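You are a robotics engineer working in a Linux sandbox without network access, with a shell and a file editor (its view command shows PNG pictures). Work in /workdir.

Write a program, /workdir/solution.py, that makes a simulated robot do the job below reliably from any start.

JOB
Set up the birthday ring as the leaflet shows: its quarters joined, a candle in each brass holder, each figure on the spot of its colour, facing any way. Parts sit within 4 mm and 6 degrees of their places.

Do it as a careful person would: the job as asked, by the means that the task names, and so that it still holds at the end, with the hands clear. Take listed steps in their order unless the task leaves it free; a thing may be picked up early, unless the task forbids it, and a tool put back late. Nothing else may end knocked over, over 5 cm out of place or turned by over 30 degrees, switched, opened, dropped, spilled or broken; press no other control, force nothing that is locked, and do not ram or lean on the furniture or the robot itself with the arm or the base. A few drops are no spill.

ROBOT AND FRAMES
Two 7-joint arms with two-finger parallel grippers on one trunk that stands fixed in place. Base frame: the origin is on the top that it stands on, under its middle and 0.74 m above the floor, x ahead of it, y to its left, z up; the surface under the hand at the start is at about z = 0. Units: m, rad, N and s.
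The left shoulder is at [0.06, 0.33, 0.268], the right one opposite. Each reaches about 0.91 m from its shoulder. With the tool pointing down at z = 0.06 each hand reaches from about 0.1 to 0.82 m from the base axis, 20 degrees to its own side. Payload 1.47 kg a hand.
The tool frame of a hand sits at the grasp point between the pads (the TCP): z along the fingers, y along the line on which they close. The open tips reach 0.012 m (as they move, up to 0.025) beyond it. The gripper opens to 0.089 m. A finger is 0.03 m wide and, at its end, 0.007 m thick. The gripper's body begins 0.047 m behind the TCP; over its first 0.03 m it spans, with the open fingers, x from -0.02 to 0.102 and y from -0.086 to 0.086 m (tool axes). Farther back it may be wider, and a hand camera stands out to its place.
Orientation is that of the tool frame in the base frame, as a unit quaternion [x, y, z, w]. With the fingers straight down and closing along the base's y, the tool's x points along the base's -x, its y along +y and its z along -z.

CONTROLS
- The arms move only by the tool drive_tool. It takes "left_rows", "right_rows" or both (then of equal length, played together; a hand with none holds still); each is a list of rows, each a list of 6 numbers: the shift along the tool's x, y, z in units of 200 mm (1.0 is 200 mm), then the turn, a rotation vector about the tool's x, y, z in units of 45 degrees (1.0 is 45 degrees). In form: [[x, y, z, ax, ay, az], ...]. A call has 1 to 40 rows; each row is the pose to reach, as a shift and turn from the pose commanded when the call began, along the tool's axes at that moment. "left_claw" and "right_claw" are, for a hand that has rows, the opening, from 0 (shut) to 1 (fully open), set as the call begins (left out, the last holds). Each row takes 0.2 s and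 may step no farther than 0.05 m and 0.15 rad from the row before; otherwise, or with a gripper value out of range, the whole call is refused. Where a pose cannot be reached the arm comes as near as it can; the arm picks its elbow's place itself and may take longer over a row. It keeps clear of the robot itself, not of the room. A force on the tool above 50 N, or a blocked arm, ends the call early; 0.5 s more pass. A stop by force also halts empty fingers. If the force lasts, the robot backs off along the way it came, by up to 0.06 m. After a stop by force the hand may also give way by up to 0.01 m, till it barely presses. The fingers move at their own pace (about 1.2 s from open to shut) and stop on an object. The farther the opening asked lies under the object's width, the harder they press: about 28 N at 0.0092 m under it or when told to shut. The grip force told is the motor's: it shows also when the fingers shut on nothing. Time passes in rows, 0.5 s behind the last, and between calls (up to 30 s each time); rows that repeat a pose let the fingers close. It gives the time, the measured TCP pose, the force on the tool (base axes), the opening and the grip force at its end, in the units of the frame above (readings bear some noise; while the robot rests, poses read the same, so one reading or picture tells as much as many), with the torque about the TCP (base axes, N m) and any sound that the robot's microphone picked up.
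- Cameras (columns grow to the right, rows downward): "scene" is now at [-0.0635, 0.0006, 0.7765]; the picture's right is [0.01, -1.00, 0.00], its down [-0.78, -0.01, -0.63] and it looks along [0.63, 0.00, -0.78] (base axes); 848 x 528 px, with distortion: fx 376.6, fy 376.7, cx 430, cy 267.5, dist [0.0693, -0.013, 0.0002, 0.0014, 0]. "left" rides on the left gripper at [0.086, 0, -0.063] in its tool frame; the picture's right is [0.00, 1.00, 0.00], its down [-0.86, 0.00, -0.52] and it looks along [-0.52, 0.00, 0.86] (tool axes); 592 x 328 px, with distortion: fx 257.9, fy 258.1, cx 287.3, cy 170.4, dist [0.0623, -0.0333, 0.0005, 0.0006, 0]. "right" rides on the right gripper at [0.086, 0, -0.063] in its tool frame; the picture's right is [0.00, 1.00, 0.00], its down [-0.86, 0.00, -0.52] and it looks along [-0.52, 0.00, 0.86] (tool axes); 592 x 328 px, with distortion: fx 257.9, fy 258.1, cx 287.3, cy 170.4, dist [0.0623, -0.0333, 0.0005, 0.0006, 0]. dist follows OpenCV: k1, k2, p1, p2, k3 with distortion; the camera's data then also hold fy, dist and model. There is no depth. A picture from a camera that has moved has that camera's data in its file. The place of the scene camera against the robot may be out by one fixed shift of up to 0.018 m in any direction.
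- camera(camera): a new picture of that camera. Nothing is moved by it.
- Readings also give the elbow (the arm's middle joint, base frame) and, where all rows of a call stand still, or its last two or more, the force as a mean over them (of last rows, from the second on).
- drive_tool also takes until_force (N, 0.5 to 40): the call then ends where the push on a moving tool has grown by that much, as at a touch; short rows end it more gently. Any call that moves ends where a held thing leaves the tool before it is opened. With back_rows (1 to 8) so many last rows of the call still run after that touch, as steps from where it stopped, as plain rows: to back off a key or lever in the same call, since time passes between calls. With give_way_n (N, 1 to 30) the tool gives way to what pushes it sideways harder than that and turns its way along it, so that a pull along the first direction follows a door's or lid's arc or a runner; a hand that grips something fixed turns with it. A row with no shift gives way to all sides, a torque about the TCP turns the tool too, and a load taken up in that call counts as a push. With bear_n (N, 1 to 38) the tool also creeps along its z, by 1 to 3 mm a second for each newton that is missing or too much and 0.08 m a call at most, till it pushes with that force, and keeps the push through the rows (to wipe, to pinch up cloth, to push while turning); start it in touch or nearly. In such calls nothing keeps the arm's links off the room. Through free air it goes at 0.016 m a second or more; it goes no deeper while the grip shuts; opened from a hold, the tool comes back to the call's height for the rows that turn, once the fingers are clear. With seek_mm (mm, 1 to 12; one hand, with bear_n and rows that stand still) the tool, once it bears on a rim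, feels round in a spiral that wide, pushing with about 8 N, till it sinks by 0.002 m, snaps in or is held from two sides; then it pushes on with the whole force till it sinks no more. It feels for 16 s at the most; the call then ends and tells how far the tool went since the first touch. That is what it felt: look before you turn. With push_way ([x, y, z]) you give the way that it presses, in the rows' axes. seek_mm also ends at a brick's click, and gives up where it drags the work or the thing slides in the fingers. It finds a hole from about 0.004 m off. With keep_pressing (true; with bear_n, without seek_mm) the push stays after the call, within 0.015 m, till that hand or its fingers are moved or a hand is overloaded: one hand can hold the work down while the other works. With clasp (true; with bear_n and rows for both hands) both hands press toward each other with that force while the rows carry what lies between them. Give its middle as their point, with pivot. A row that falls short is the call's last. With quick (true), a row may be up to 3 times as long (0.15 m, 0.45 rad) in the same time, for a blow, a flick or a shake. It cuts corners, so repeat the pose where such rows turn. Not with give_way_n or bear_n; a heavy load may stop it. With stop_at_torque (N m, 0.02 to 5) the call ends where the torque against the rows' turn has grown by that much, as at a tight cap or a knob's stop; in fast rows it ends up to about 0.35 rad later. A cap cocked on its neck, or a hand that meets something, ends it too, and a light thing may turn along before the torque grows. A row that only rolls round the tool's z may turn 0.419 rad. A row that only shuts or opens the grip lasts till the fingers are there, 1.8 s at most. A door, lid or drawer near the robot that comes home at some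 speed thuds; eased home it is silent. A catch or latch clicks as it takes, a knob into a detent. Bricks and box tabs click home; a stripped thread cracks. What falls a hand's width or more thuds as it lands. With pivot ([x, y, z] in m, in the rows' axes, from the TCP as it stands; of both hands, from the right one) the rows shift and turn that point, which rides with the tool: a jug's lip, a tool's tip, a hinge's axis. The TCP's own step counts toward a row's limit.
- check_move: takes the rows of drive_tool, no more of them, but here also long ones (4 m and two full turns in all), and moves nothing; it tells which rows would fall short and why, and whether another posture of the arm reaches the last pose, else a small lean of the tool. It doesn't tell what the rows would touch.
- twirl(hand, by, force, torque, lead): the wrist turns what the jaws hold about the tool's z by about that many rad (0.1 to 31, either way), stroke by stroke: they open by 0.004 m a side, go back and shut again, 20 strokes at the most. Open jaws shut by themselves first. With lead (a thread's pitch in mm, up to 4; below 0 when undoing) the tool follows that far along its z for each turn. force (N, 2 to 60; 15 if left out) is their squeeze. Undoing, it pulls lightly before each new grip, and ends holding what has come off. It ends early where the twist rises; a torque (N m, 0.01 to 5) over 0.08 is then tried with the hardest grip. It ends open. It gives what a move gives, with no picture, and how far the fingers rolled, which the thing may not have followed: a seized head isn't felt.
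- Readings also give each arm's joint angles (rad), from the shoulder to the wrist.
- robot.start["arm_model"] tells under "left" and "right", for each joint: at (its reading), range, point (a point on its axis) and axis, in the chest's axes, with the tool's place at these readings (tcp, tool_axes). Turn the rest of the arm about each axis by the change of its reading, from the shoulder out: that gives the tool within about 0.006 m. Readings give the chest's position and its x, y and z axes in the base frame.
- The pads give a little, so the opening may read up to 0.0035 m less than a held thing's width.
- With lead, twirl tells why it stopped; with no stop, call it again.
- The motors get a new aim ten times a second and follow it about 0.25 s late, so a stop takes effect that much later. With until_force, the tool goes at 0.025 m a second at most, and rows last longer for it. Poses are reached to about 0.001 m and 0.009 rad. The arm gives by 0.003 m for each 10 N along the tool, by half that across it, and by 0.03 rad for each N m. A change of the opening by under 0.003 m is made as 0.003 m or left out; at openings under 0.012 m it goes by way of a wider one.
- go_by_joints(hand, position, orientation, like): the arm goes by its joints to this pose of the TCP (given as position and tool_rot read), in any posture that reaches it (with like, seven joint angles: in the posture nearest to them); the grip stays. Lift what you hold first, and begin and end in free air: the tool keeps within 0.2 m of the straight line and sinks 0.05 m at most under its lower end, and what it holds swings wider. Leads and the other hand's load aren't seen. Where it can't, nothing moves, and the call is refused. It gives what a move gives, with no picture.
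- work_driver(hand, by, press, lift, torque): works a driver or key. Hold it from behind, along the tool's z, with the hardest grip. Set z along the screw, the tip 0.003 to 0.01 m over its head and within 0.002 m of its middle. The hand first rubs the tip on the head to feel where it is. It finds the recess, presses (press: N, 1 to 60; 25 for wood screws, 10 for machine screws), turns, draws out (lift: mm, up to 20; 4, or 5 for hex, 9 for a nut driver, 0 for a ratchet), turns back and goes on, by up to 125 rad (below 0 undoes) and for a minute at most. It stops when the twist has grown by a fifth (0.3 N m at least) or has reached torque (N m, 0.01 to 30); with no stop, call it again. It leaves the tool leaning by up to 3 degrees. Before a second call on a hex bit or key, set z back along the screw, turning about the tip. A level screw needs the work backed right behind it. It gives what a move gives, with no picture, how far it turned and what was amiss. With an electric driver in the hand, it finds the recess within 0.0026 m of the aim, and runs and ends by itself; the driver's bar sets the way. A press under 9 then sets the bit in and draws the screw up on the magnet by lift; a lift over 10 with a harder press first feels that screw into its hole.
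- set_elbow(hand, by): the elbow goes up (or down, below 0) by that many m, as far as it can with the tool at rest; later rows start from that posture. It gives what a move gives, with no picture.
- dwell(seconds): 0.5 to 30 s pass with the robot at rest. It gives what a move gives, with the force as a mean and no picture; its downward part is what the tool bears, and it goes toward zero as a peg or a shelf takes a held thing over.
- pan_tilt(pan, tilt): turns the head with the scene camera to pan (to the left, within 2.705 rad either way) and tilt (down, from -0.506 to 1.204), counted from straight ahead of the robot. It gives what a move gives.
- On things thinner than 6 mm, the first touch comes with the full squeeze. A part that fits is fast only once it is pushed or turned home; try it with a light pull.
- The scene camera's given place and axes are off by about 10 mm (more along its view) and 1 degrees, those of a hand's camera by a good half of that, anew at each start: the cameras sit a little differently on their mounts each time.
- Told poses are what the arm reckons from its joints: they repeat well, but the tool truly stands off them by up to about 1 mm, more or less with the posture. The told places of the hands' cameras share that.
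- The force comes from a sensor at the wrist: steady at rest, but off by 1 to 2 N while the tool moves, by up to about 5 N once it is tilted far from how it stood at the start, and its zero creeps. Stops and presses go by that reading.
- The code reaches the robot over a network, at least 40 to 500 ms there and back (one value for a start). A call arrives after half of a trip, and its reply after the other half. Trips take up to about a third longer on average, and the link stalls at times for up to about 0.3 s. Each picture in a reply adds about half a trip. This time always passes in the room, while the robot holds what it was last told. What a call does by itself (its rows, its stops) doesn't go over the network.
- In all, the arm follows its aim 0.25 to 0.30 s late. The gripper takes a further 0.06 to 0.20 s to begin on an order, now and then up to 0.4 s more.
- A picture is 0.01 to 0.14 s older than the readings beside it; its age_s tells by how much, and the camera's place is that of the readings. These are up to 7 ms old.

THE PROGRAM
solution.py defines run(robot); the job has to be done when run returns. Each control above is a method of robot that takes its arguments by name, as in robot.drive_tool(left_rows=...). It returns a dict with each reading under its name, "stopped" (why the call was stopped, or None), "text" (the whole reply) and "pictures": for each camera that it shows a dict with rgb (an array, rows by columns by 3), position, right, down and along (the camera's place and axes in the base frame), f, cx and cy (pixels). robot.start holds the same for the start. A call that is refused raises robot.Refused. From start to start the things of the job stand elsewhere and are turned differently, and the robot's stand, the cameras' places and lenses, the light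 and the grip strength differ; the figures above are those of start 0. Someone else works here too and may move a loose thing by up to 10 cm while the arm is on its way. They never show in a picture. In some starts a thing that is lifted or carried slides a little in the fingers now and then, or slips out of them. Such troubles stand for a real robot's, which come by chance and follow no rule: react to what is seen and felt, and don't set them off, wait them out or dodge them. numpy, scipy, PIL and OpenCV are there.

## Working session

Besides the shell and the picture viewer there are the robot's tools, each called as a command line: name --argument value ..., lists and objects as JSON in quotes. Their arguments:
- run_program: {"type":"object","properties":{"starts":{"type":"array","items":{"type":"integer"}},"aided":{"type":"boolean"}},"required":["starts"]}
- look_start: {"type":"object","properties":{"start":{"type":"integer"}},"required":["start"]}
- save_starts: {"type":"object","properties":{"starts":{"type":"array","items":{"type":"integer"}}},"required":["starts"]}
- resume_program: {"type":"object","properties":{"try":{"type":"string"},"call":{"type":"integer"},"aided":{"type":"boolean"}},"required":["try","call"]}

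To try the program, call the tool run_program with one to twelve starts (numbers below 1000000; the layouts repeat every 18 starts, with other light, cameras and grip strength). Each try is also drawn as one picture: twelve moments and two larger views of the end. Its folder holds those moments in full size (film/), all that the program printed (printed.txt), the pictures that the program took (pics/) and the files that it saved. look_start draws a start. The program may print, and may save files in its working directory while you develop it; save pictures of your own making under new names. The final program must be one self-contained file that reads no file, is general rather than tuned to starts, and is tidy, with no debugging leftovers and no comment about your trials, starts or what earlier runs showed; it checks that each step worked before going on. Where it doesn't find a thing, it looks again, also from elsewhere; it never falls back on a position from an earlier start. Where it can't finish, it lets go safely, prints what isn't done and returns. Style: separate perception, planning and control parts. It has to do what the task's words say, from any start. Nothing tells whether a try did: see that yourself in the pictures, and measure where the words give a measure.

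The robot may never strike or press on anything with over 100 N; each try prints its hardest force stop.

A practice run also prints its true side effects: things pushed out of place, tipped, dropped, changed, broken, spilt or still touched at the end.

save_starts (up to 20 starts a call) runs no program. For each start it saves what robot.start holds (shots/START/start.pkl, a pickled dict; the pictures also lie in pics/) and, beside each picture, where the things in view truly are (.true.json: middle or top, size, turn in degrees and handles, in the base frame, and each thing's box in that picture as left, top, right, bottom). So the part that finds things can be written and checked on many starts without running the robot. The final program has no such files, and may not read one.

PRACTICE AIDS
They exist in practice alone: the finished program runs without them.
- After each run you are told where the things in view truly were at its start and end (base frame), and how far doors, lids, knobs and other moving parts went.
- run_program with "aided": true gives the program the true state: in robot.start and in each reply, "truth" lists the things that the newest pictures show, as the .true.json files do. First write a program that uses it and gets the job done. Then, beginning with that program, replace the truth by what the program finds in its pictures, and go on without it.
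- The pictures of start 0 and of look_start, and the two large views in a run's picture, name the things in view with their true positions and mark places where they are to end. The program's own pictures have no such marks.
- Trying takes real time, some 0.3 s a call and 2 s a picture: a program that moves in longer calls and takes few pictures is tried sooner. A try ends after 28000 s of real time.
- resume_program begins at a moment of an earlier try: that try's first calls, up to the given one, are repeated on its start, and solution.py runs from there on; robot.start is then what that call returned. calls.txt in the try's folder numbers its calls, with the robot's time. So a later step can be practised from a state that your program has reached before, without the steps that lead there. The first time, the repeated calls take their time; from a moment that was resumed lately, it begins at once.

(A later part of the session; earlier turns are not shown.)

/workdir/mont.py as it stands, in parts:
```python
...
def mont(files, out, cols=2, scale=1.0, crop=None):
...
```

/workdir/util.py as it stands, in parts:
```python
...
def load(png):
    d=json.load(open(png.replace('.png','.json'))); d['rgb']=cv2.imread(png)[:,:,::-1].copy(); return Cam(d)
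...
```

```bash
cd /workdir; cat src/c_colours.py | cut -c1-200 | head -60; cat src/d_view.py; cat dv.py; cat boot.py; cat build.py
```

```text
# =============================================================================
# Perception: colours and views
# =============================================================================

# The materials' colours as clusters of colour_features, in thousandths: the
# mean, and the lower triangle of the covariance's Cholesky root.
COLOURS = (
    ("red", (803, -237, 4306), (118, 15, 48, -49, 88, 201)),
    ("red", (830, -125, 4623), (95, -28, 36, -74, 62, 154)),
    ("green", (-603, -553, 4628), (50, 45, 57, 38, 87, 135)),
    ("green", (-441, -621, 4185), (88, 34, 42, 18, 73, 188)),
    ("blue", (-436, 336, 4078), (75, -42, 50, 39, 25, 216)),
    ("blue", (-365, 386, 4731), (56, -25, 28, 21, 1, 150)),
    ("yellow", (226, -1174, 4459), (29, 1, 124, -82, -104, 208)),
    ("yellow", (169, -1019, 4896), (27, -54, 114, -73, 51, 158)),
    ("orange", (545, -750, 4715), (67, -98, 71, -190, 24, 165)),
    ("pink", (472, 147, 5102), (53, 6, 51, -106, 118, 153)),
    ("purple", (358, 383, 4597), (60, 67, 56, -53, 15, 134)),
    ("purple", (355, 565, 4655), (30, 5, 55, -45, 160, 123)),
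    ("white", (-27, -54, 5436), (29, -15, 28, -62, 82, 143)),
    ("brass", (265, -1114, 4412), (43, -18, 58, 98, 61, 205)),
    ("brass", (146, -754, 4892), (65, -61, 71, -149, 61, 208)),
    ("brass", (55, -941, 4222), (67, -59, 102, -1, 47, 121)),
    ("wax", (259, -1013, 4689), (35, -38, 76, -73, -4, 160)),
    ("brown", (268, -327, 4511), (63, -38, 57, -150, 157, 124)),
    ("wood", (168, -341, 4775), (35, -3, 43, -17, 73, 201)),
    ("board", (19, -329, 4536), (72, -43, 35, -46, 24, 165)),
    ("board", (71, -254, 5305), (29, -14, 30, -37, 60, 131)),
    ("table", (-206, -186, 4984), (21, 4, 22, 25, 33, 112)),
    ("table", (-206, -186, 4982), (21, 4, 22, 25, 33, 113)),
    ("floor", (68, -161, 4830), (48, -46, 35, -81, 32, 225)),
    ("grey", (-1, -104, 4883), (26, -7, 26, 27, -10, 136)),
    ("black", (-17, -93, 3855), (43, -10, 47, -6, 33, 152)),
)
TABLE_RGB = np.array([118.0, 148.0, 120.0])
LEVELS = 64


def colour_features(rgb):
    """Two log colour ratios and the log brightness."""
    logs = np.log(np.asarray(rgb, np.float32) + 12)
    return np.stack([logs[..., 0] - logs[..., 1], logs[..., 2] - logs[..., 1], logs.mean(-1)], -1)


@lru_cache(maxsize=None)
def colour_table():
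    """For every colour code, how well it fits each material (0 to 1)."""
    levels = (np.arange(LEVELS) + 0.5) * 320 / LEVELS
    features = colour_features(np.stack(np.meshgrid(levels, levels, levels, indexing="ij"), -1))
    features = features.reshape(-1, 3)
    density = np.zeros((len(features), len(MATERIALS)), np.float32)
    for material, mean, spread in COLOURS:
        root = np.zeros((3, 3))
        root[np.tril_indices(3)] = np.array(spread) / 1000
        distance = (((features - np.array(mean) / 1000) @ np.linalg.inv(root).T) ** 2).sum(1)
        density[:, MATERIAL[material]] += (1 + distance / 10) ** -6.5 / np.prod(np.diag(root))
    ranked = np.sort(density, axis=1)
    rival = np.where(density == ranked[:, -1:], ranked[:, -2:-1], ranked[:, -1:])
    return density / (density + 0.3 * rival + 0.05)


def colour_codes(rgb):
    level = np.clip(rgb * (LEVELS / 320), 0, LEVELS - 1).astype(np.int32)
    return (level[..., 0] * LEVELS + level[..., 1]) * LEVELS + level[..., 2]


def table_gain(rgb):
    """Channel gains that give the green table top its standard colour; None if little is seen."""
    small = cv2.blur(rgb, (5, 5))[::4, ::4].reshape(-1, 3)
    features, standard = colour_features(small), colour_features(TABLE_RGB)
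    green = -(features[:, 0] + features[:, 1]) / 2
    table = ((green > 0.09) & (green < 0.32) & (np.abs(features[:, 0] - features[:, 1]) < 0.28)
             & (features[:, 2] > standard[2] - 0.6))
    return TABLE_RGB / np.median(small[table], axis=0) if table.mean() > 0.02 else None


class Camera:
    """A hand camera's corrections: its true place on the mount, and its colour balance."""

    def __init__(self):
        self.correction = np.eye(4)
        self.gain = np.ones(3)


class View:
    """An undistorted, colour-balanced picture with the poses of its camera and of the hand."""

    def __init__(self, picture, camera, tool, gap):
        self.camera, self.tool, self.gap = camera, tool, gap
        axes = np.array([picture["right"], picture["down"], picture["along"]]).T
        self.told = pose(picture["position"], Rotation.from_matrix(axes).as_matrix())
        self.focal = np.array([picture["f"], picture.get("fy", picture["f"])])
        self.centre = np.array([picture["cx"], picture["cy"]])
        matrix = np.diag([*self.focal, 1])
        matrix[:2, 2] = self.centre
        rgb = np.asarray(picture["rgb"], np.float32)
        self.size = np.array(rgb.shape[1::-1])
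        maps = cv2.initUndistortRectifyMap(matrix, np.array(picture.get("dist", np.zeros(5))),
                                           None, matrix, tuple(self.size), cv2.CV_32FC1)
        rgb = cv2.remap(rgb, *maps, cv2.INTER_CUBIC)
        gain = table_gain(np.maximum(rgb, 0))
        if gain is not None:
            camera.gain = gain
        self.rgb = cv2.GaussianBlur(np.maximum(rgb * camera.gain, 0).astype(np.float32), (0, 0), 0.6)
        self.codes = colour_codes(self.rgb)
        self.valid = ((maps[0] > 2) & (maps[0] < self.size[0] - 3)
                      & (maps[1] > 2) & (maps[1] < self.size[1] - 3))
        self.valid[[0, -1]] = self.valid[:, [0, -1]] = False

    @property
    def T(self):
        return self.told @ self.camera.correction

    @property
    def fingers(self):
        return hand_shape(round(self.gap / MM), True), self.tool

    def project(self, points):
        """Pixels and depths of points in the base frame."""
        local = apply(inverse(self.T), points)
        depth = np.maximum(local[..., 2], 1e-3)
        return local[..., :2] / depth[..., None] * self.focal + self.centre, depth

    def pixels(self, points):
        """Row and column of each point; what lies outside goes to the border, which isn't valid."""
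        uv = np.clip(self.project(points)[0] + 0.5, 0, self.size - 1).astype(np.int32)
        return uv[..., 1], uv[..., 0]

    def cover(self, shape, T, grow=0):
        """The mask of the pixels that a shape covers."""
        mask = np.zeros(self.valid.shape, np.uint8)
        for corners in shape.solid_corners:
            uv, depth = self.project(apply(T, corners))
            if depth.min() > 0.01:
                cv2.fillConvexPoly(mask, cv2.convexHull(uv.round().astype(np.int32)), 1)
        return cv2.dilate(mask, np.ones((2 * grow + 1,) * 2, np.uint8)) > 0

    def hidden(self, points, occluders):
        """Which points lie behind the fingers or behind one of the other (shape, pose) pairs."""
        origin = self.T[:3, 3]
        rays = points - origin
        hidden = np.zeros(len(points), bool)
        for shape, T in [self.fingers, *occluders]:
            towards = apply(T, shape.middle) - origin
            near = np.linalg.norm(np.cross(unit(rays), towards), axis=1) < shape.radius
            if near.any():
                depth, _ = shape.cast(apply(inverse(T), origin), rays[near] @ T[:3, :3])
                hidden[near] |= depth < 0.995
        return hidden


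# =============================================================================
# Perception: fitting a shape's outline to the edges in the pictures
# =============================================================================

@dataclass
class Outline:
    """Points on a shape's visible outline, in its own frame, with the material just inside."""
    points: np.ndarray
    tangents: np.ndarray
    materials: np.ndarray


def visible_outline(view, shape, T, occluders, most=260):
    origin = apply(inverse(T), view.T[:3, 3])
    rays = shape.edge_points - origin
    first, second = shape.edge_normals
    rim = ((first * rays).sum(1) * (second * rays).sum(1) < 0) & (
        shape.edge_materials < MATERIAL["black"]) & view.valid[view.pixels(apply(T, shape.edge_points))]
    rim = np.flatnonzero(rim)
    rim = rim[::1 + len(rim) // (2 * most)]
    rays, tangents, materials = rays[rim], shape.edge_tangents[rim], shape.edge_materials[rim]
    outward = np.cross(rays, tangents)
    sense = np.sign((outward * (first + second)[rim]).sum(1, keepdims=True))
    step = unit(outward) * sense * np.linalg.norm(rays, axis=1, keepdims=True) / view.focal[0]
    keep = np.ones(len(rim), bool)
    for offset in (-1.8, -0.3, 0.3, 1.8):
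        keep &= (shape.cast(origin, rays + offset * step)[1] == materials) == (offset < 0)
    for offset in (-2, 2):
        keep &= ~view.hidden(apply(T, origin + rays + offset * step), occluders)
    return Outline(shape.edge_points[rim][keep], (tangents * sense)[keep], materials[keep])


def match_outline(view, outline, T, reach):
    """Finds the picture's edge across each outline point, within reach pixels.

    Returns the points, the pixels that each moves per metre of shift, the
    pixels by which it should move, and how surely its edge was found.
    """
    points = apply(T, outline.points)
    uv, depth = view.project(points)
    plane = unit(np.cross(points - view.T[:3, 3], outline.tangents @ T[:3, :3].T))
    across = plane @ view.T[:3, :2]
    gradient = plane * (view.focal[0] / depth / np.linalg.norm(across, axis=1))[:, None]
    offsets = np.arange(-reach - 2, reach + 2.1, 0.5)
    grid = (uv[:, None] + unit(across)[:, None] * offsets[:, None]).astype(np.float32)
    rgb = cv2.remap(view.rgb, grid[..., 0], grid[..., 1], cv2.INTER_LINEAR,
                    borderMode=cv2.BORDER_REPLICATE)
    own = colour_table()[colour_codes(rgb), outline.materials[:, None]]
    before, after = rgb[:, 2:-6], rgb[:, 6:-2]
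    contrast = np.linalg.norm((colour_features(after) - colour_features(before)) * (1, 1, 0.45), axis=2)
    inside, outside = np.maximum(own[:, :-8], own[:, 1:-7]), np.minimum(own[:, 8:], own[:, 7:-1])
    evidence = np.sqrt(contrast) * np.sqrt(inside) * (1.15 - outside)
    best = (evidence * (1 - 0.35 * (offsets[4:-4] / reach) ** 2)).argmax(1)
    rows = np.arange(len(best))
    window = rgb[rows[:, None], best[:, None] + np.arange(9)]
    change = window[:, 7:].mean(1) - window[:, :2].mean(1)
    slope = np.maximum(np.einsum("nkc,nc->nk", np.diff(window, axis=1), change), 0) ** 2
    fine = (slope * (np.arange(8) - 3.5)).sum(1) / (slope.sum(1) + 1e-9) * 0.5
    return points, gradient, offsets[4:-4][best] + fine, np.clip(evidence[rows, best] / 0.4 - 0.3, 0, 1)


def edge_equations(view, outline, T, reach, about):
    """Weighted rows (shift, turn about a point) and targets that move an outline onto its edges."""
    points, gradient, miss, sureness = match_outline(view, outline, T, reach)
    weight = np.sqrt(sureness / (1 + (miss / (0.3 * reach)) ** 2) / (1 + len(points) / 60)) / 0.35
    return np.c_[gradient, np.cross(points - about, gradient)] * weight[:, None], miss * weight


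def fit_pose(views, shape, T, sigma, frame=None, occluders=(), reaches=(6, 4, 2.5, 1.5)):
    """The pose that fits the outline best.

    sigma tells how far T may be off: three shifts and three turns in the given
    frame (by default the base's axes at the shape's middle).
    """
    frame = pose(apply(T, shape.middle)) if frame is None else frame
    axes, about = np.kron(np.eye(2), frame[:3, :3]), frame[:3, 3]
    prior, moved = np.diag(1 / np.array(sigma) ** 2), np.zeros(6)
    for reach in reaches:
        outlines = [visible_outline(view, shape, T, occluders) for view in views]
        seen = [pair for pair in zip(views, outlines) if len(pair[1].points) > 5]
        for _ in range(2 if seen else 0):
            rows, targets = map(np.concatenate, zip(*[
                edge_equations(view, outline, T, reach, about) for view, outline in seen]))
            rows = rows @ axes
            step = np.linalg.solve(rows.T @ rows + prior, rows.T @ targets - prior @ moved)
            moved += step
            shift, turn = np.split(axes @ step, 2)
            T, about = shifted(turned(T, turn, about), shift), about + shift
    return T


def agreement(views, shape, T, occluders=()):
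    """How well the pictures bear out a pose, from 0 to 1: by its colours and by its edges."""
    colour, area, edge, length = 0, 0, 0, 0
    pick = slice(None, None, 1 + len(shape.face_points) // 500)
    local, materials = shape.face_points[pick], shape.face_materials[pick]
    points = apply(T, local)
    for view in views:
        origin = apply(inverse(T), view.T[:3, 3])
        facing = (unit(origin - local) * shape.face_normals[pick]).sum(1)
        rows, columns = view.pixels(points)
        seen = np.flatnonzero((facing > 0.1) & view.valid[rows, columns] & (materials < MATERIAL["black"]))
        if len(seen) < 8:
            continue
        seen = seen[(shape.cast(origin, local[seen] - origin)[0] > 0.998)
                    & ~view.hidden(points[seen], occluders)]
        colour += facing[seen] @ colour_table()[view.codes[rows[seen], columns[seen]], materials[seen]]
        area += facing[seen].sum()
        outline = visible_outline(view, shape, T, occluders)
        if len(outline.points):
            _, _, miss, sureness = match_outline(view, outline, T, 3)
            edge += (sureness / (1 + (miss / 1.5) ** 4)).sum()
            length += len(miss)
    return np.sqrt(colour / (area + 1.0) * edge / (length + 3.0))

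"""development helpers"""
import pickle, glob, json, time, sys
from core import *
import core
from mont import mont
np.set_printoptions(precision=4,suppress=True,linewidth=200)
def toolpose(r,h): return pose(r[h+'_position'],Rotation.from_quat(r[h+'_tool_rot']).as_matrix())
def views_of(log,cams=None):
    cams=cams or {'left':Camera(),'right':Camera()}
    return [View(p,cams[h],toolpose(r,h),r[h+'_finger_gap']) for h,r,p in log],cams
def bgr(v): return np.clip(v.rgb[:,:,::-1],0,255).astype(np.uint8).copy()
def overlay(v,items,s=2,occl=True,crop=None):
    im=cv2.resize(bgr(v),None,fx=s,fy=s,interpolation=cv2.INTER_CUBIC)
    for k,(sh,T) in enumerate(items):
        o=visible_outline(v,sh,T,[it for j,it in enumerate(items) if j!=k] if occl else [])
        if len(o.points):
            for u in v.project(apply(T,o.points))[0]:
                cv2.circle(im,tuple(((u+.5)*s*16-8).astype(int)),10,(255,255,0),-1,cv2.LINE_AA,4)
    if crop is not None:
        u=((v.project(crop[0])[0]+.5)*s).astype(int); r=crop[1]
        im=cv2.getRectSubPix(im,(2*r,2*r),(float(u[0]),float(u[1])))
    return im
def labels(v,items):
    H,W=v.valid.shape
    uu,vv=np.meshgrid(np.arange(W),np.arange(H))
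    d=np.stack([(uu-v.centre[0])/v.focal[0],(vv-v.centre[1])/v.focal[1],np.ones((H,W))],-1)@v.T[:3,:3].T
    dep=np.full((H,W),np.inf); lab=np.full((H,W),-1); own=np.full((H,W),-1)
    for k,(sh,T) in enumerate([*items,v.fingers]):
        m=v.cover(sh,T,1)
        if not m.any(): continue
        dd=d[m]@T[:3,:3]; o=apply(inverse(T),v.T[:3,3])
        z,ma=map(np.concatenate,zip(*[sh.cast(o,dd[i:i+8000]) for i in range(0,len(dd),8000)]))
        b=z<dep[m]; idx=tuple(a[b] for a in np.nonzero(m)); dep[idx]=z[b]; lab[idx]=ma[b]; own[idx]=k
    return lab,own,d
def gmm(X,k,it=25,seed=0):
    from scipy.cluster.vq import kmeans2
    rng=np.random.default_rng(seed); X=X[rng.permutation(len(X))[:30000]].astype(float)
    l=kmeans2(X*[1,1,.4],k,minit='++',seed=seed)[1] if k>1 else np.zeros(len(X),int)
    R=np.eye(k)[l]; U=np.ones_like(R)
    for _ in range(it):
        out=[];P=[];Us=[]
        for j in range(k):
            w=R[:,j]*U[:,j]; m=w@X/w.sum(); C=((X-m).T*w)@(X-m)/R[:,j].sum()+np.diag([.018,.018,.06])**2
            Lc=np.linalg.cholesky(C); d=(((X-m)@np.linalg.inv(Lc).T)**2).sum(1)
            P.append(R[:,j].mean()*(1+d/10)**-6.5/np.prod(np.diag(Lc))); Us.append(13/(10+d)); out.append((m,Lc,R[:,j].mean()))
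        P=np.array(P).T; R=P/P.sum(1,keepdims=True); U=np.array(Us).T
    return out
def write_colours(S,K):
    lines=[]
    for name in MATERIALS:
        if name not in S: continue
        X=np.concatenate(S[name])
        for m,Lc,w in gmm(X,K.get(name,1)):
            print(name,len(X),round(w,2),m)
            if w>0.04: lines.append(f'    ("{name}", {tuple(int(round(a*1000)) for a in m)}, {tuple(int(round(a*1000)) for a in Lc[np.tril_indices(3)])}),')
    open('/workdir/src/c_colours.py','w').write('''
# =============================================================================
# Perception: colours and views
# =============================================================================

# The materials' colours as clusters of colour_features, in thousandths: the
# mean, and the lower triangle of the covariance's Cholesky root.
COLOURS = (
'''+'\n'.join(lines)+'\n)\n')
from dv import *
L=pickle.load(open('runs/006_start0/log.pkl','rb'))[:23]+pickle.load(open('runs/005_start0/log.pkl','rb'))
V,cams=views_of(L); X=pickle.load(open('cal1.pkl','rb'))
for h in cams: cams[h].correction=pose(X[h][:3],rotation(X[h][3:]))
def Q(k,c,yaw,z): a=(yaw+90)*DEG; return k,pose(np.array([*c,z])-polar(0.097,a),rot_z(a))
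def F(k,x,y,z,yaw): return k,pose((x,y,z),rot_z(yaw*DEG))
W=[Q('blue',(.49,-.002),-138.3,0),Q('green',(.677,-.265),94,.009),Q('red',(.579,-.271),94,.009),Q('yellow',(.482,-.277),94,.009),
F('holder',.657,.177,.006,0),F('holder',.714,.277,0,0),F('holder',.544,.416,0,0),F('holder',.686,.417,0,0),
*[F('candle',x,y,.005,0) for x,y in[(.435,.185),(.437,.247),(.44,.309),(.442,.371)]],
F('four',.511,.244,.006,268),F('boat',.711,.228,0,83),F('fish',.516,.368,.006,268),F('lighthouse',.478,.415,0,31),
F('heart',.509,.182,.006,88),F('star',.5135,.306,.006,88),F('house',.585,.242,.006,88),F('tree',.59,.366,.006,88)]
board=Shape([('board',box((-140,140),(-123,123),(0,19.8)))],0.01),pose((.549,.274,0),rot_z(-2*DEG))
S={}
ims=[]
for i,v in enumerate(V):
    dz=-0.0015 if L[i][0]=='left' else -0.0005
    items=[(shape_of(k),shifted(T,(0,0,dz))) for k,T in W]+[board]
    lab,own,d=labels(v,items)
    F_=colour_features(v.rgb)
    P=v.T[:3,3]+d*(-v.T[2,3]/np.minimum(d[...,2:],-1e-3))
    free=cv2.erode((lab<0).astype(np.uint8),np.ones((7,7)))>0
    g=free&(P[...,0]>.37)&(P[...,0]<.74)&(abs(P[...,1])<.13)
    lab[g]=MATERIAL['table']; lab[free&(P[...,0]>.78)&(P[...,0]<.9)&(abs(P[...,1])<.3)]=MATERIAL['floor']
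    lab[free&(P[...,0]>.3)&(P[...,0]<.55)&(P[...,1]>.47)&(P[...,1]<.6)]=MATERIAL['grey']
    for m,n in enumerate(MATERIALS[:-1]):
        e=(cv2.erode((lab==m).astype(np.uint8),np.ones((5,5)))>0)&v.valid
        if e.any(): f=F_[e]; S.setdefault(n,[]).append(f[::1+len(f)//600])
    if i in (8,22,26,30): ims.append(overlay(v,items[:-1],1.6))
mont(ims,'v/a.png',2,1)
write_colours(S,dict(red=2,green=2,blue=2,yellow=2,brass=3,board=2,table=2,purple=2,pink=1,wood=1))
import glob,sys
def text(upto='z'):
    return ''.join(open(f).read() for f in sorted(glob.glob('/workdir/src/*.py')) if f.split('/')[-1][0]<=upto)
if __name__=='__main__':
    t=text()
    open('/workdir/core.py','w').write(t)
    extra=''.join(open(f).read() for f in sys.argv[1:])
    open('/workdir/solution.py','w').write(t+extra)
```

```bash
cd /workdir; cat dev.py mont.py util.py; ls shots/0 shots/0/pics; python -c "
import json
t=json.load(open([f for f in __import__('glob').glob('shots/10/**/*.true.json',recursive=True)][0]))
print(json.dumps(t)[:3000])"; ls runs runs/006_start0 | head -30
```

```text
import numpy as np, pickle
from scipy.spatial.transform import Rotation as Rot
def pose(r,h):
    return np.array(r[h+'_position']), Rot.from_quat(r[h+'_tool_rot']).as_matrix()
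def down(yaw, pitch=0, roll=0):
    return (Rot.from_euler('z',yaw,degrees=True)*Rot.from_quat([0,1,0,0])*Rot.from_euler('y',pitch,degrees=True)*Rot.from_euler('x',roll,degrees=True)).as_matrix()
class Dev:
    def __init__(s,robot):
        s.robot=robot; s.st={h:pose(robot.start,h) for h in ('left','right')}; s.log=[]; s.r=robot.start
    def move(s,h,p,R,claw=None,pic=False,**kw):
        p0,R0=s.st[h]; p=np.array(p,float)
        d=R0.T@(p-p0); w=Rot.from_matrix(R0.T@R).as_rotvec()
        n=int(max(1,np.ceil(max(np.linalg.norm(d)/0.03,np.linalg.norm(w)/0.12))))
        kw[h+'_rows']=[list(d*k/n/0.2)+list(w*k/n/(np.pi/4)) for k in range(1,n+1)]
        if claw is not None: kw[h+'_claw']=claw
        r=s.r=s.robot.drive_tool(**kw)
        s.st[h]=pose(r,h) if r['stopped'] else (p,R)
        print(h,np.round(p,3),r[h+'_position'],r[h+'_joint angles'],r[h+'_elbow'],r[h+'_finger_gap'],r[h+'_ft_force'],r['stopped'])
        if pic: s.pic(h)
        return r
    def pic(s,h):
        c=s.robot.camera(camera=h); s.log.append((h,s.r,c['pictures'][h]))
    def save(s): pickle.dump(s.log,open('log.pkl','wb'))
import sys, cv2, numpy as np
def mont(files, out, cols=2, scale=1.0, crop=None):
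    ims=[]
    for f in files:
        im=cv2.imread(f) if isinstance(f,str) else f
        if crop: im=im[crop[1]:crop[3],crop[0]:crop[2]]
        im=cv2.resize(im,None,fx=scale,fy=scale,interpolation=cv2.INTER_CUBIC)
        ims.append(im)
    h=max(i.shape[0] for i in ims); w=max(i.shape[1] for i in ims)
    rows=(len(ims)+cols-1)//cols
    M=np.zeros((rows*h,cols*w,3),np.uint8)
    for k,i in enumerate(ims):
        M[(k//cols)*h:(k//cols)*h+i.shape[0],(k%cols)*w:(k%cols)*w+i.shape[1]]=i
    cv2.imwrite(out,M)
import numpy as np, cv2, json, pickle
from scipy.spatial.transform import Rotation as Rot
np.set_printoptions(precision=4,suppress=True,linewidth=200)
class Cam:
    def __init__(s,d):
        s.p=np.array(d['position'],float); s.R=np.array([d['right'],d['down'],d['along']],float).T
        u,_,vt=np.linalg.svd(s.R); s.R=u@vt
        s.K=np.array([[d['f'],0,d['cx']],[0,d.get('fy',d['f']),d['cy']],[0,0,1]],float); s.D=np.array(d['dist'],float)
        s.rgb=d.get('rgb')
    def rays(s,uv):
        n=cv2.undistortPoints(np.array(uv,float).reshape(-1,1,2),s.K,s.D).reshape(-1,2)
        return np.c_[n,np.ones(len(n))]@s.R.T
    def onz(s,uv,z):
        d=s.rays(uv); return s.p+d*((z-s.p[2])/d[:,2:3])
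    def proj(s,P):
        X=(np.array(P,float).reshape(-1,3)-s.p)@s.R
        return cv2.projectPoints(X,np.zeros(3),np.zeros(3),s.K,s.D)[0].reshape(-1,2)
def load(png):
    d=json.load(open(png.replace('.png','.json'))); d['rgb']=cv2.imread(png)[:,:,::-1].copy(); return Cam(d)
def ortho(c,z,x0,x1,y0,y1,res):
    xs=np.arange(x1,x0,-res); ys=np.arange(y1,y0,-res)
    X,Y=np.meshgrid(xs,ys,indexing='ij')
    uv=c.proj(np.c_[X.ravel(),Y.ravel(),np.full(X.size,z)]).reshape(X.shape+(2,)).astype(np.float32)
    return cv2.remap(c.rgb,uv[...,0],uv[...,1],cv2.INTER_CUBIC)
def tri(obs):
    A=np.zeros((3,3));b=np.zeros(3)
    for c,uv in obs:
        d=c.rays([uv])[0]; d/=np.linalg.norm(d); M=np.eye(3)-np.outer(d,d); A+=M; b+=M@c.p
    return np.linalg.solve(A,b)
shots/0:
pics
start.pkl

shots/0/pics:
000_left.json
000_left.png
000_left.true.json
000_right.json
000_right.png
000_right.true.json
000_scene.json
000_scene.png
000_scene.true.json
{"time_s": 0.0, "things": [{"name": "blue ring quarter", "centre": [0.446, -0.057, 0.01], "size": [0.19, 0.075, 0.02], "yaw": 177.0, "tilt": 0, "foot_top_z": [0.0, 0.02], "box": [433, 251, 462, 313]}, {"name": "green ring quarter", "centre": [0.695, -0.249, 0.019], "size": [0.19, 0.075, 0.02], "yaw": -54.0, "tilt": 0, "foot_top_z": [0.009, 0.029], "box": [486, 197, 534, 230]}, {"name": "yellow ring quarter", "centre": [0.442, -0.243, 0.019], "size": [0.19, 0.075, 0.02], "yaw": -79.0, "tilt": 0, "foot_top_z": [0.009, 0.029], "box": [485, 265, 557, 297]}, {"name": "red ring quarter", "centre": [0.554, -0.289, 0.019], "size": [0.19, 0.075, 0.02], "yaw": 90.0, "tilt": 0, "foot_top_z": [0.009, 0.029], "box": [495, 235, 564, 259]}, {"name": "brass candle holder", "centre": [0.679, 0.134, 0.01], "size": [0.021, 0.021, 0.029], "yaw": -3.0, "tilt":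 90, "foot_top_z": [-0.003, 0.023], "box": [377, 215, 387, 222]}, {"name": "beeswax candle", "centre": [0.449, 0.192, 0.05], "size": [0.012, 0.012, 0.09], "yaw": 90.0, "tilt": 0, "foot_top_z": [0.005, 0.095], "box": [346, 258, 356, 280]}, {"name": "brass candle holder", "centre": [0.671, 0.254, 0.021], "size": [0.021, 0.021, 0.029], "yaw": 90.0, "tilt": 0, "foot_top_z": [0.006, 0.035], "box": [336, 211, 344, 220]}, {"name": "beeswax candle", "centre": [0.449, 0.254, 0.05], "size": [0.012, 0.012, 0.09], "yaw": 90.0, "tilt": 0, "foot_top_z": [0.005, 0.095], "box": [321, 258, 332, 280]}, {"name": "brass candle holder", "centre": [0.638, 0.415, 0.015], "size": [0.021, 0.021, 0.029], "yaw": 102.0, "tilt": 0, "foot_top_z": [0.0, 0.029], "box": [279, 220, 288, 232]}, {"name": "beeswax candle", "centre": [0.449, 0.316, 0.05], "size": [0.012, 0.012, 0.09], "yaw": 90.0, "tilt": 0, "foot_top_z": [0.005, 0.095], "box": [295, 258, 308, 280]}, {"name": "brass candle holder", "centre": [0.57, 0.433, 0.01], "size": [0.021, 0.021, 0.029], "yaw": -137.0, "tilt": 77, "foot_top_z": [-0.006, 0.026], "box": [266, 240, 279, 248]}, {"name": "beeswax candle", "centre": [0.449, 0.378, 0.05], "size": [0.012, 0.012, 0.09], "yaw": 90.0, "tilt": 0, "foot_top_z": [0.005, 0.095], "box": [269, 258, 283, 280]}, {"name": "wooden number four", "centre": [0.523, 0.254, 0.042], "size": [0.036, 0.022, 0.071], "yaw": 90.0, "tilt": 0, "foot_top_z": [0.006, 0.077], "box": [325, 241, 339, 259]}, {"name": "wooden sailing boat", "centre": [0.597, 0.192, 0.042], "size": [0.04, 0.022, 0.071], "yaw": 90.0, "tilt": 0, "foot_top_z": [0.006, 0.077], "box": [352, 220, 366, 239]}, {"name": "wooden fish", "centre": [0.523, 0.378, 0.032], "size": [0.04, 0.022, 0.053], "yaw": 90.0, "tilt": 0, "foot_top_z": [0.006, 0.059], "box":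 [276, 245, 293, 259]}, {"name": "wooden lighthouse", "centre": [0.597, 0.316, 0.044], "size": [0.024, 0.022, 0.075], "yaw": 90.0, "tilt": 0, "foot_top_z": [0.006, 0.081], "box": [307, 219, 320, 239]}]}
runs:
002_start0
003_start0
004_start0
004_start13
005_start0
006_start0

runs/006_start0:
calls.txt
film
film.png
log.pkl
pics
printed.txt
solution.py
```

View /workdir/start0/pics/000_scene.png

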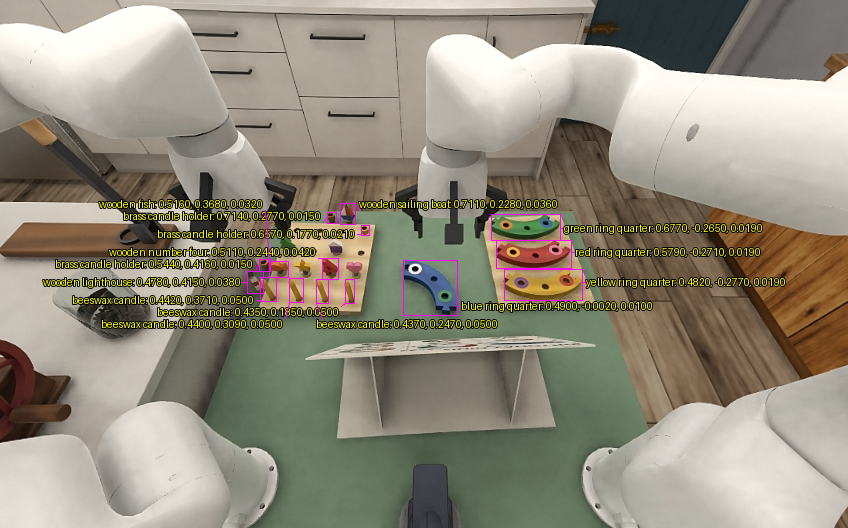

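```bash
cd /workdir; python -c "
from dv import *
for s in range(18):
    d=pickle.load(open(f'shots/{s}/start.pkl','rb'))
    print(s,d['left_position'],np.round(d['left_joint angles'],2),d['right_position'],np.round(d['right_joint angles'],2), d['chest position'], d.get('head pan, tilt'))
print(d.keys())
print(d['arm_model']['left'])
mont([f'shots/{s}/pics/000_scene.png' for s in range(0,18,2)],'v/a.png',3,0.95,(0,120,660,450))
"
```

```text
0 [0.3683, 0.2806, 0.3423] [ 0.84 -0.66 -0.47  2.22 -0.28  1.53 -2.67] [0.3903, -0.0315, 0.3144] [ 0.66 -0.12  0.06  1.92  0.01  1.34 -2.41] [0.0001, -0.0001, 0.2679] [0.007, 0.895]
1 [0.4553, 0.4, 0.3062] [-0.42 -0.27  0.22  2.09  0.06  1.32  2.92] [0.3891, -0.0454, 0.3391] [ 1.59 -0.22 -0.78  1.88 -0.16  1.42 -2.3 ] [-0.0001, 0.0002, 0.2681] [0.065, 0.92]
2 [0.3686, 0.2794, 0.3516] [ 1.23 -0.81 -0.67  2.16 -0.47  1.66 -2.45] [0.4625, -0.0179, 0.2682] [ 0.51  0.11  0.16  1.79 -0.02  1.24 -2.47] [0.0, -0.0001, 0.2679] [0.134, 0.918]
3 [0.3921, 0.3856, 0.3491] [ 1.07 -0.82 -0.78  2.1  -0.55  1.67 -2.73] [0.4584, -0.0621, 0.2518] [ 0.5   0.02  0.1   1.95 -0.    1.17 -2.55] [0.0, -0.0, 0.268] [-0.042, 0.899]
4 [0.4864, 0.3714, 0.2709] [-0.91 -0.23  0.75  2.09  0.17  1.22  2.91] [0.3865, -0.0632, 0.3257] [ 0.65 -0.2   0.03  1.97  0.01  1.37 -2.46] [0.0002, 0.0001, 0.2679] [0.003, 0.906]
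5 [0.4856, 0.4449, 0.3207] [-0.38 -0.13  0.11  1.92  0.02  1.35  2.87] [0.5549, -0.0835, 0.27] [-0.11  0.32  0.68  1.59 -0.21  1.31 -2.54] [0.0, 0.0, 0.2681] [0.11, 0.888]
6 [0.4786, 0.4349, 0.311] [-0.38 -0.16  0.13  1.98  0.02  1.33  2.88] [0.4626, 0.0066, 0.2589] [ 0.55  0.17  0.16  1.75 -0.03  1.23 -2.42] [0.0002, -0.0002, 0.268] [-0.007, 0.901]
7 [0.3619, 0.2889, 0.3155] [ 0.8  -0.7  -0.48  2.31 -0.3   1.47 -2.68] [0.3904, -0.0304, 0.3311] [ 0.64 -0.11  0.09  1.87  0.01  1.39 -2.41] [-0.0001, -0.0001, 0.268] [-0.01, 0.923]
8 [0.4452, 0.4607, 0.2813] [-0.37 -0.24  0.04  2.14  0.01  1.24  2.81] [0.3897, -0.0438, 0.3315] [ 0.65 -0.14  0.06  1.9   0.01  1.39 -2.43] [0.0001, -0.0001, 0.2679] [0.138, 0.894]
9 [0.4846, 0.4467, 0.2526] [-0.59 -0.12  0.3   2.09  0.04  1.16  2.84] [0.4619, -0.0241, 0.3359] [ 0.48  0.09  0.18  1.62 -0.02  1.43 -2.48] [-0.0001, -0.0001, 0.268] [0.003, 0.913]
10 [0.3684, 0.3822, 0.3428] [-0.68 -0.61  0.36  2.22  0.21  1.51  2.75] [0.3871, -0.0596, 0.2921] [ 0.62 -0.18  0.07  2.05  0.01  1.27 -2.46] [0.0001, -0.0, 0.268] [-0.002, 0.901]
11 [0.3395, 0.3141, 0.3518] [ 0.99 -0.86 -0.55  2.24 -0.41  1.67 -2.58] [0.4622, 0.0136, 0.3202] [ 0.56  0.18  0.17  1.56 -0.03  1.4  -2.41] [0.0, -0.0, 0.268] [0.03, 0.89]
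12 [0.453, 0.4608, 0.304] [-0.58 -0.23  0.24  2.06  0.05  1.31  2.77] [0.4561, 0.0776, 0.2687] [ 0.72  0.32  0.09  1.52 -0.03  1.31 -2.32] [-0.0001, -0.0, 0.2679] [-0.033, 0.904]
13 [0.3994, 0.3831, 0.2926] [-0.36 -0.47  0.17  2.3   0.08  1.31  2.91] [0.51, -0.0932, 0.2513] [ 0.11  0.12  0.39  1.84 -0.05  1.19 -2.62] [-0.0, -0.0, 0.2681] [0.141, 0.901]
14 [0.4463, 0.4175, 0.2641] [-0.66 -0.29  0.39  2.21  0.12  1.2   2.82] [0.4628, -0.0005, 0.2998] [ 0.51  0.14  0.19  1.66 -0.03  1.34 -2.44] [-0.0001, 0.0001, 0.2681] [0.023, 0.904]
15 [0.4131, 0.3386, 0.2783] [-0.8  -0.55  0.63  2.29  0.32  1.32  2.82] [0.4547, -0.0866, 0.2578] [ 0.45 -0.04  0.1   2.    0.    1.18 -2.59] [0.0, -0.0001, 0.2681] [0.113, 0.887]
16 [0.3513, 0.3016, 0.3491] [ 0.97 -0.79 -0.55  2.23 -0.38  1.62 -2.6 ] [0.4626, 0.0034, 0.3387] [ 0.5   0.16  0.21  1.54 -0.03  1.45 -2.43] [-0.0, 0.0, 0.2678] [-0.012, 0.906]
17 [0.4075, 0.3944, 0.3033] [-0.66 -0.47  0.39  2.23  0.17  1.35  2.79] [0.527, -0.0314, 0.2757] [ 0.12  0.3   0.53  1.57 -0.16  1.32 -2.47] [-0.0, -0.0001, 0.2679] [0.056, 0.901]
dict_keys(['stopped', 'text', 'time_s', 'left_position', 'left_tool_rot', 'left_ft_force', 'left_moment', 'left_finger_gap', 'left_grip_force', 'left_joint angles', 'left_elbow', 'right_position', 'right_tool_rot', 'right_ft_force', 'right_moment', 'right_finger_gap', 'right_grip_force', 'right_joint angles', 'right_elbow', 'chest position', 'chest axes', 'head pan, tilt', 'pictures', 'arm_model'])
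{'at': [-0.65973, -0.46653, 0.38572, 2.23385, 0.17366, 1.34879, 2.78973], 'range': [[-3.05433, 3.05433], [-2.02458, 2.05949], [-3.05433, 3.05433], [-0.05236, 3.15905], [-3.05433, 3.05433], [-1.65806, 3.10669], [-3.05433, 3.05433]], 'point': [[0.06, 0.33, 0.0], [0.06, 0.33, 0.0], [-0.0441, 0.2492, 0.2617], [0.0023, 0.2602, 0.2836], [0.3364, 0.3682, 0.2822], [0.3364, 0.3682, 0.2822], [0.4077, 0.3944, 0.1851]], 'axis': [[0.0, 0.0, -1.0], [-0.6129, 0.7902, 0.0], [0.3554, 0.2757, -0.8931], [-0.3024, 0.938, 0.1692], [-0.9158, -0.3352, 0.2213], [-0.3436, 0.9391, 0.0007], [0.0013, -0.0003, 1.0]], 'slides': [False, False, False, False, False, False, False], 'tcp': [0.4075, 0.3944, 0.0353], 'tool_axes': [[-1.0, 0.0012, 0.0013], [0.0012, 1.0, 0.0003], [-0.0013, 0.0003, -1.0]]}
```

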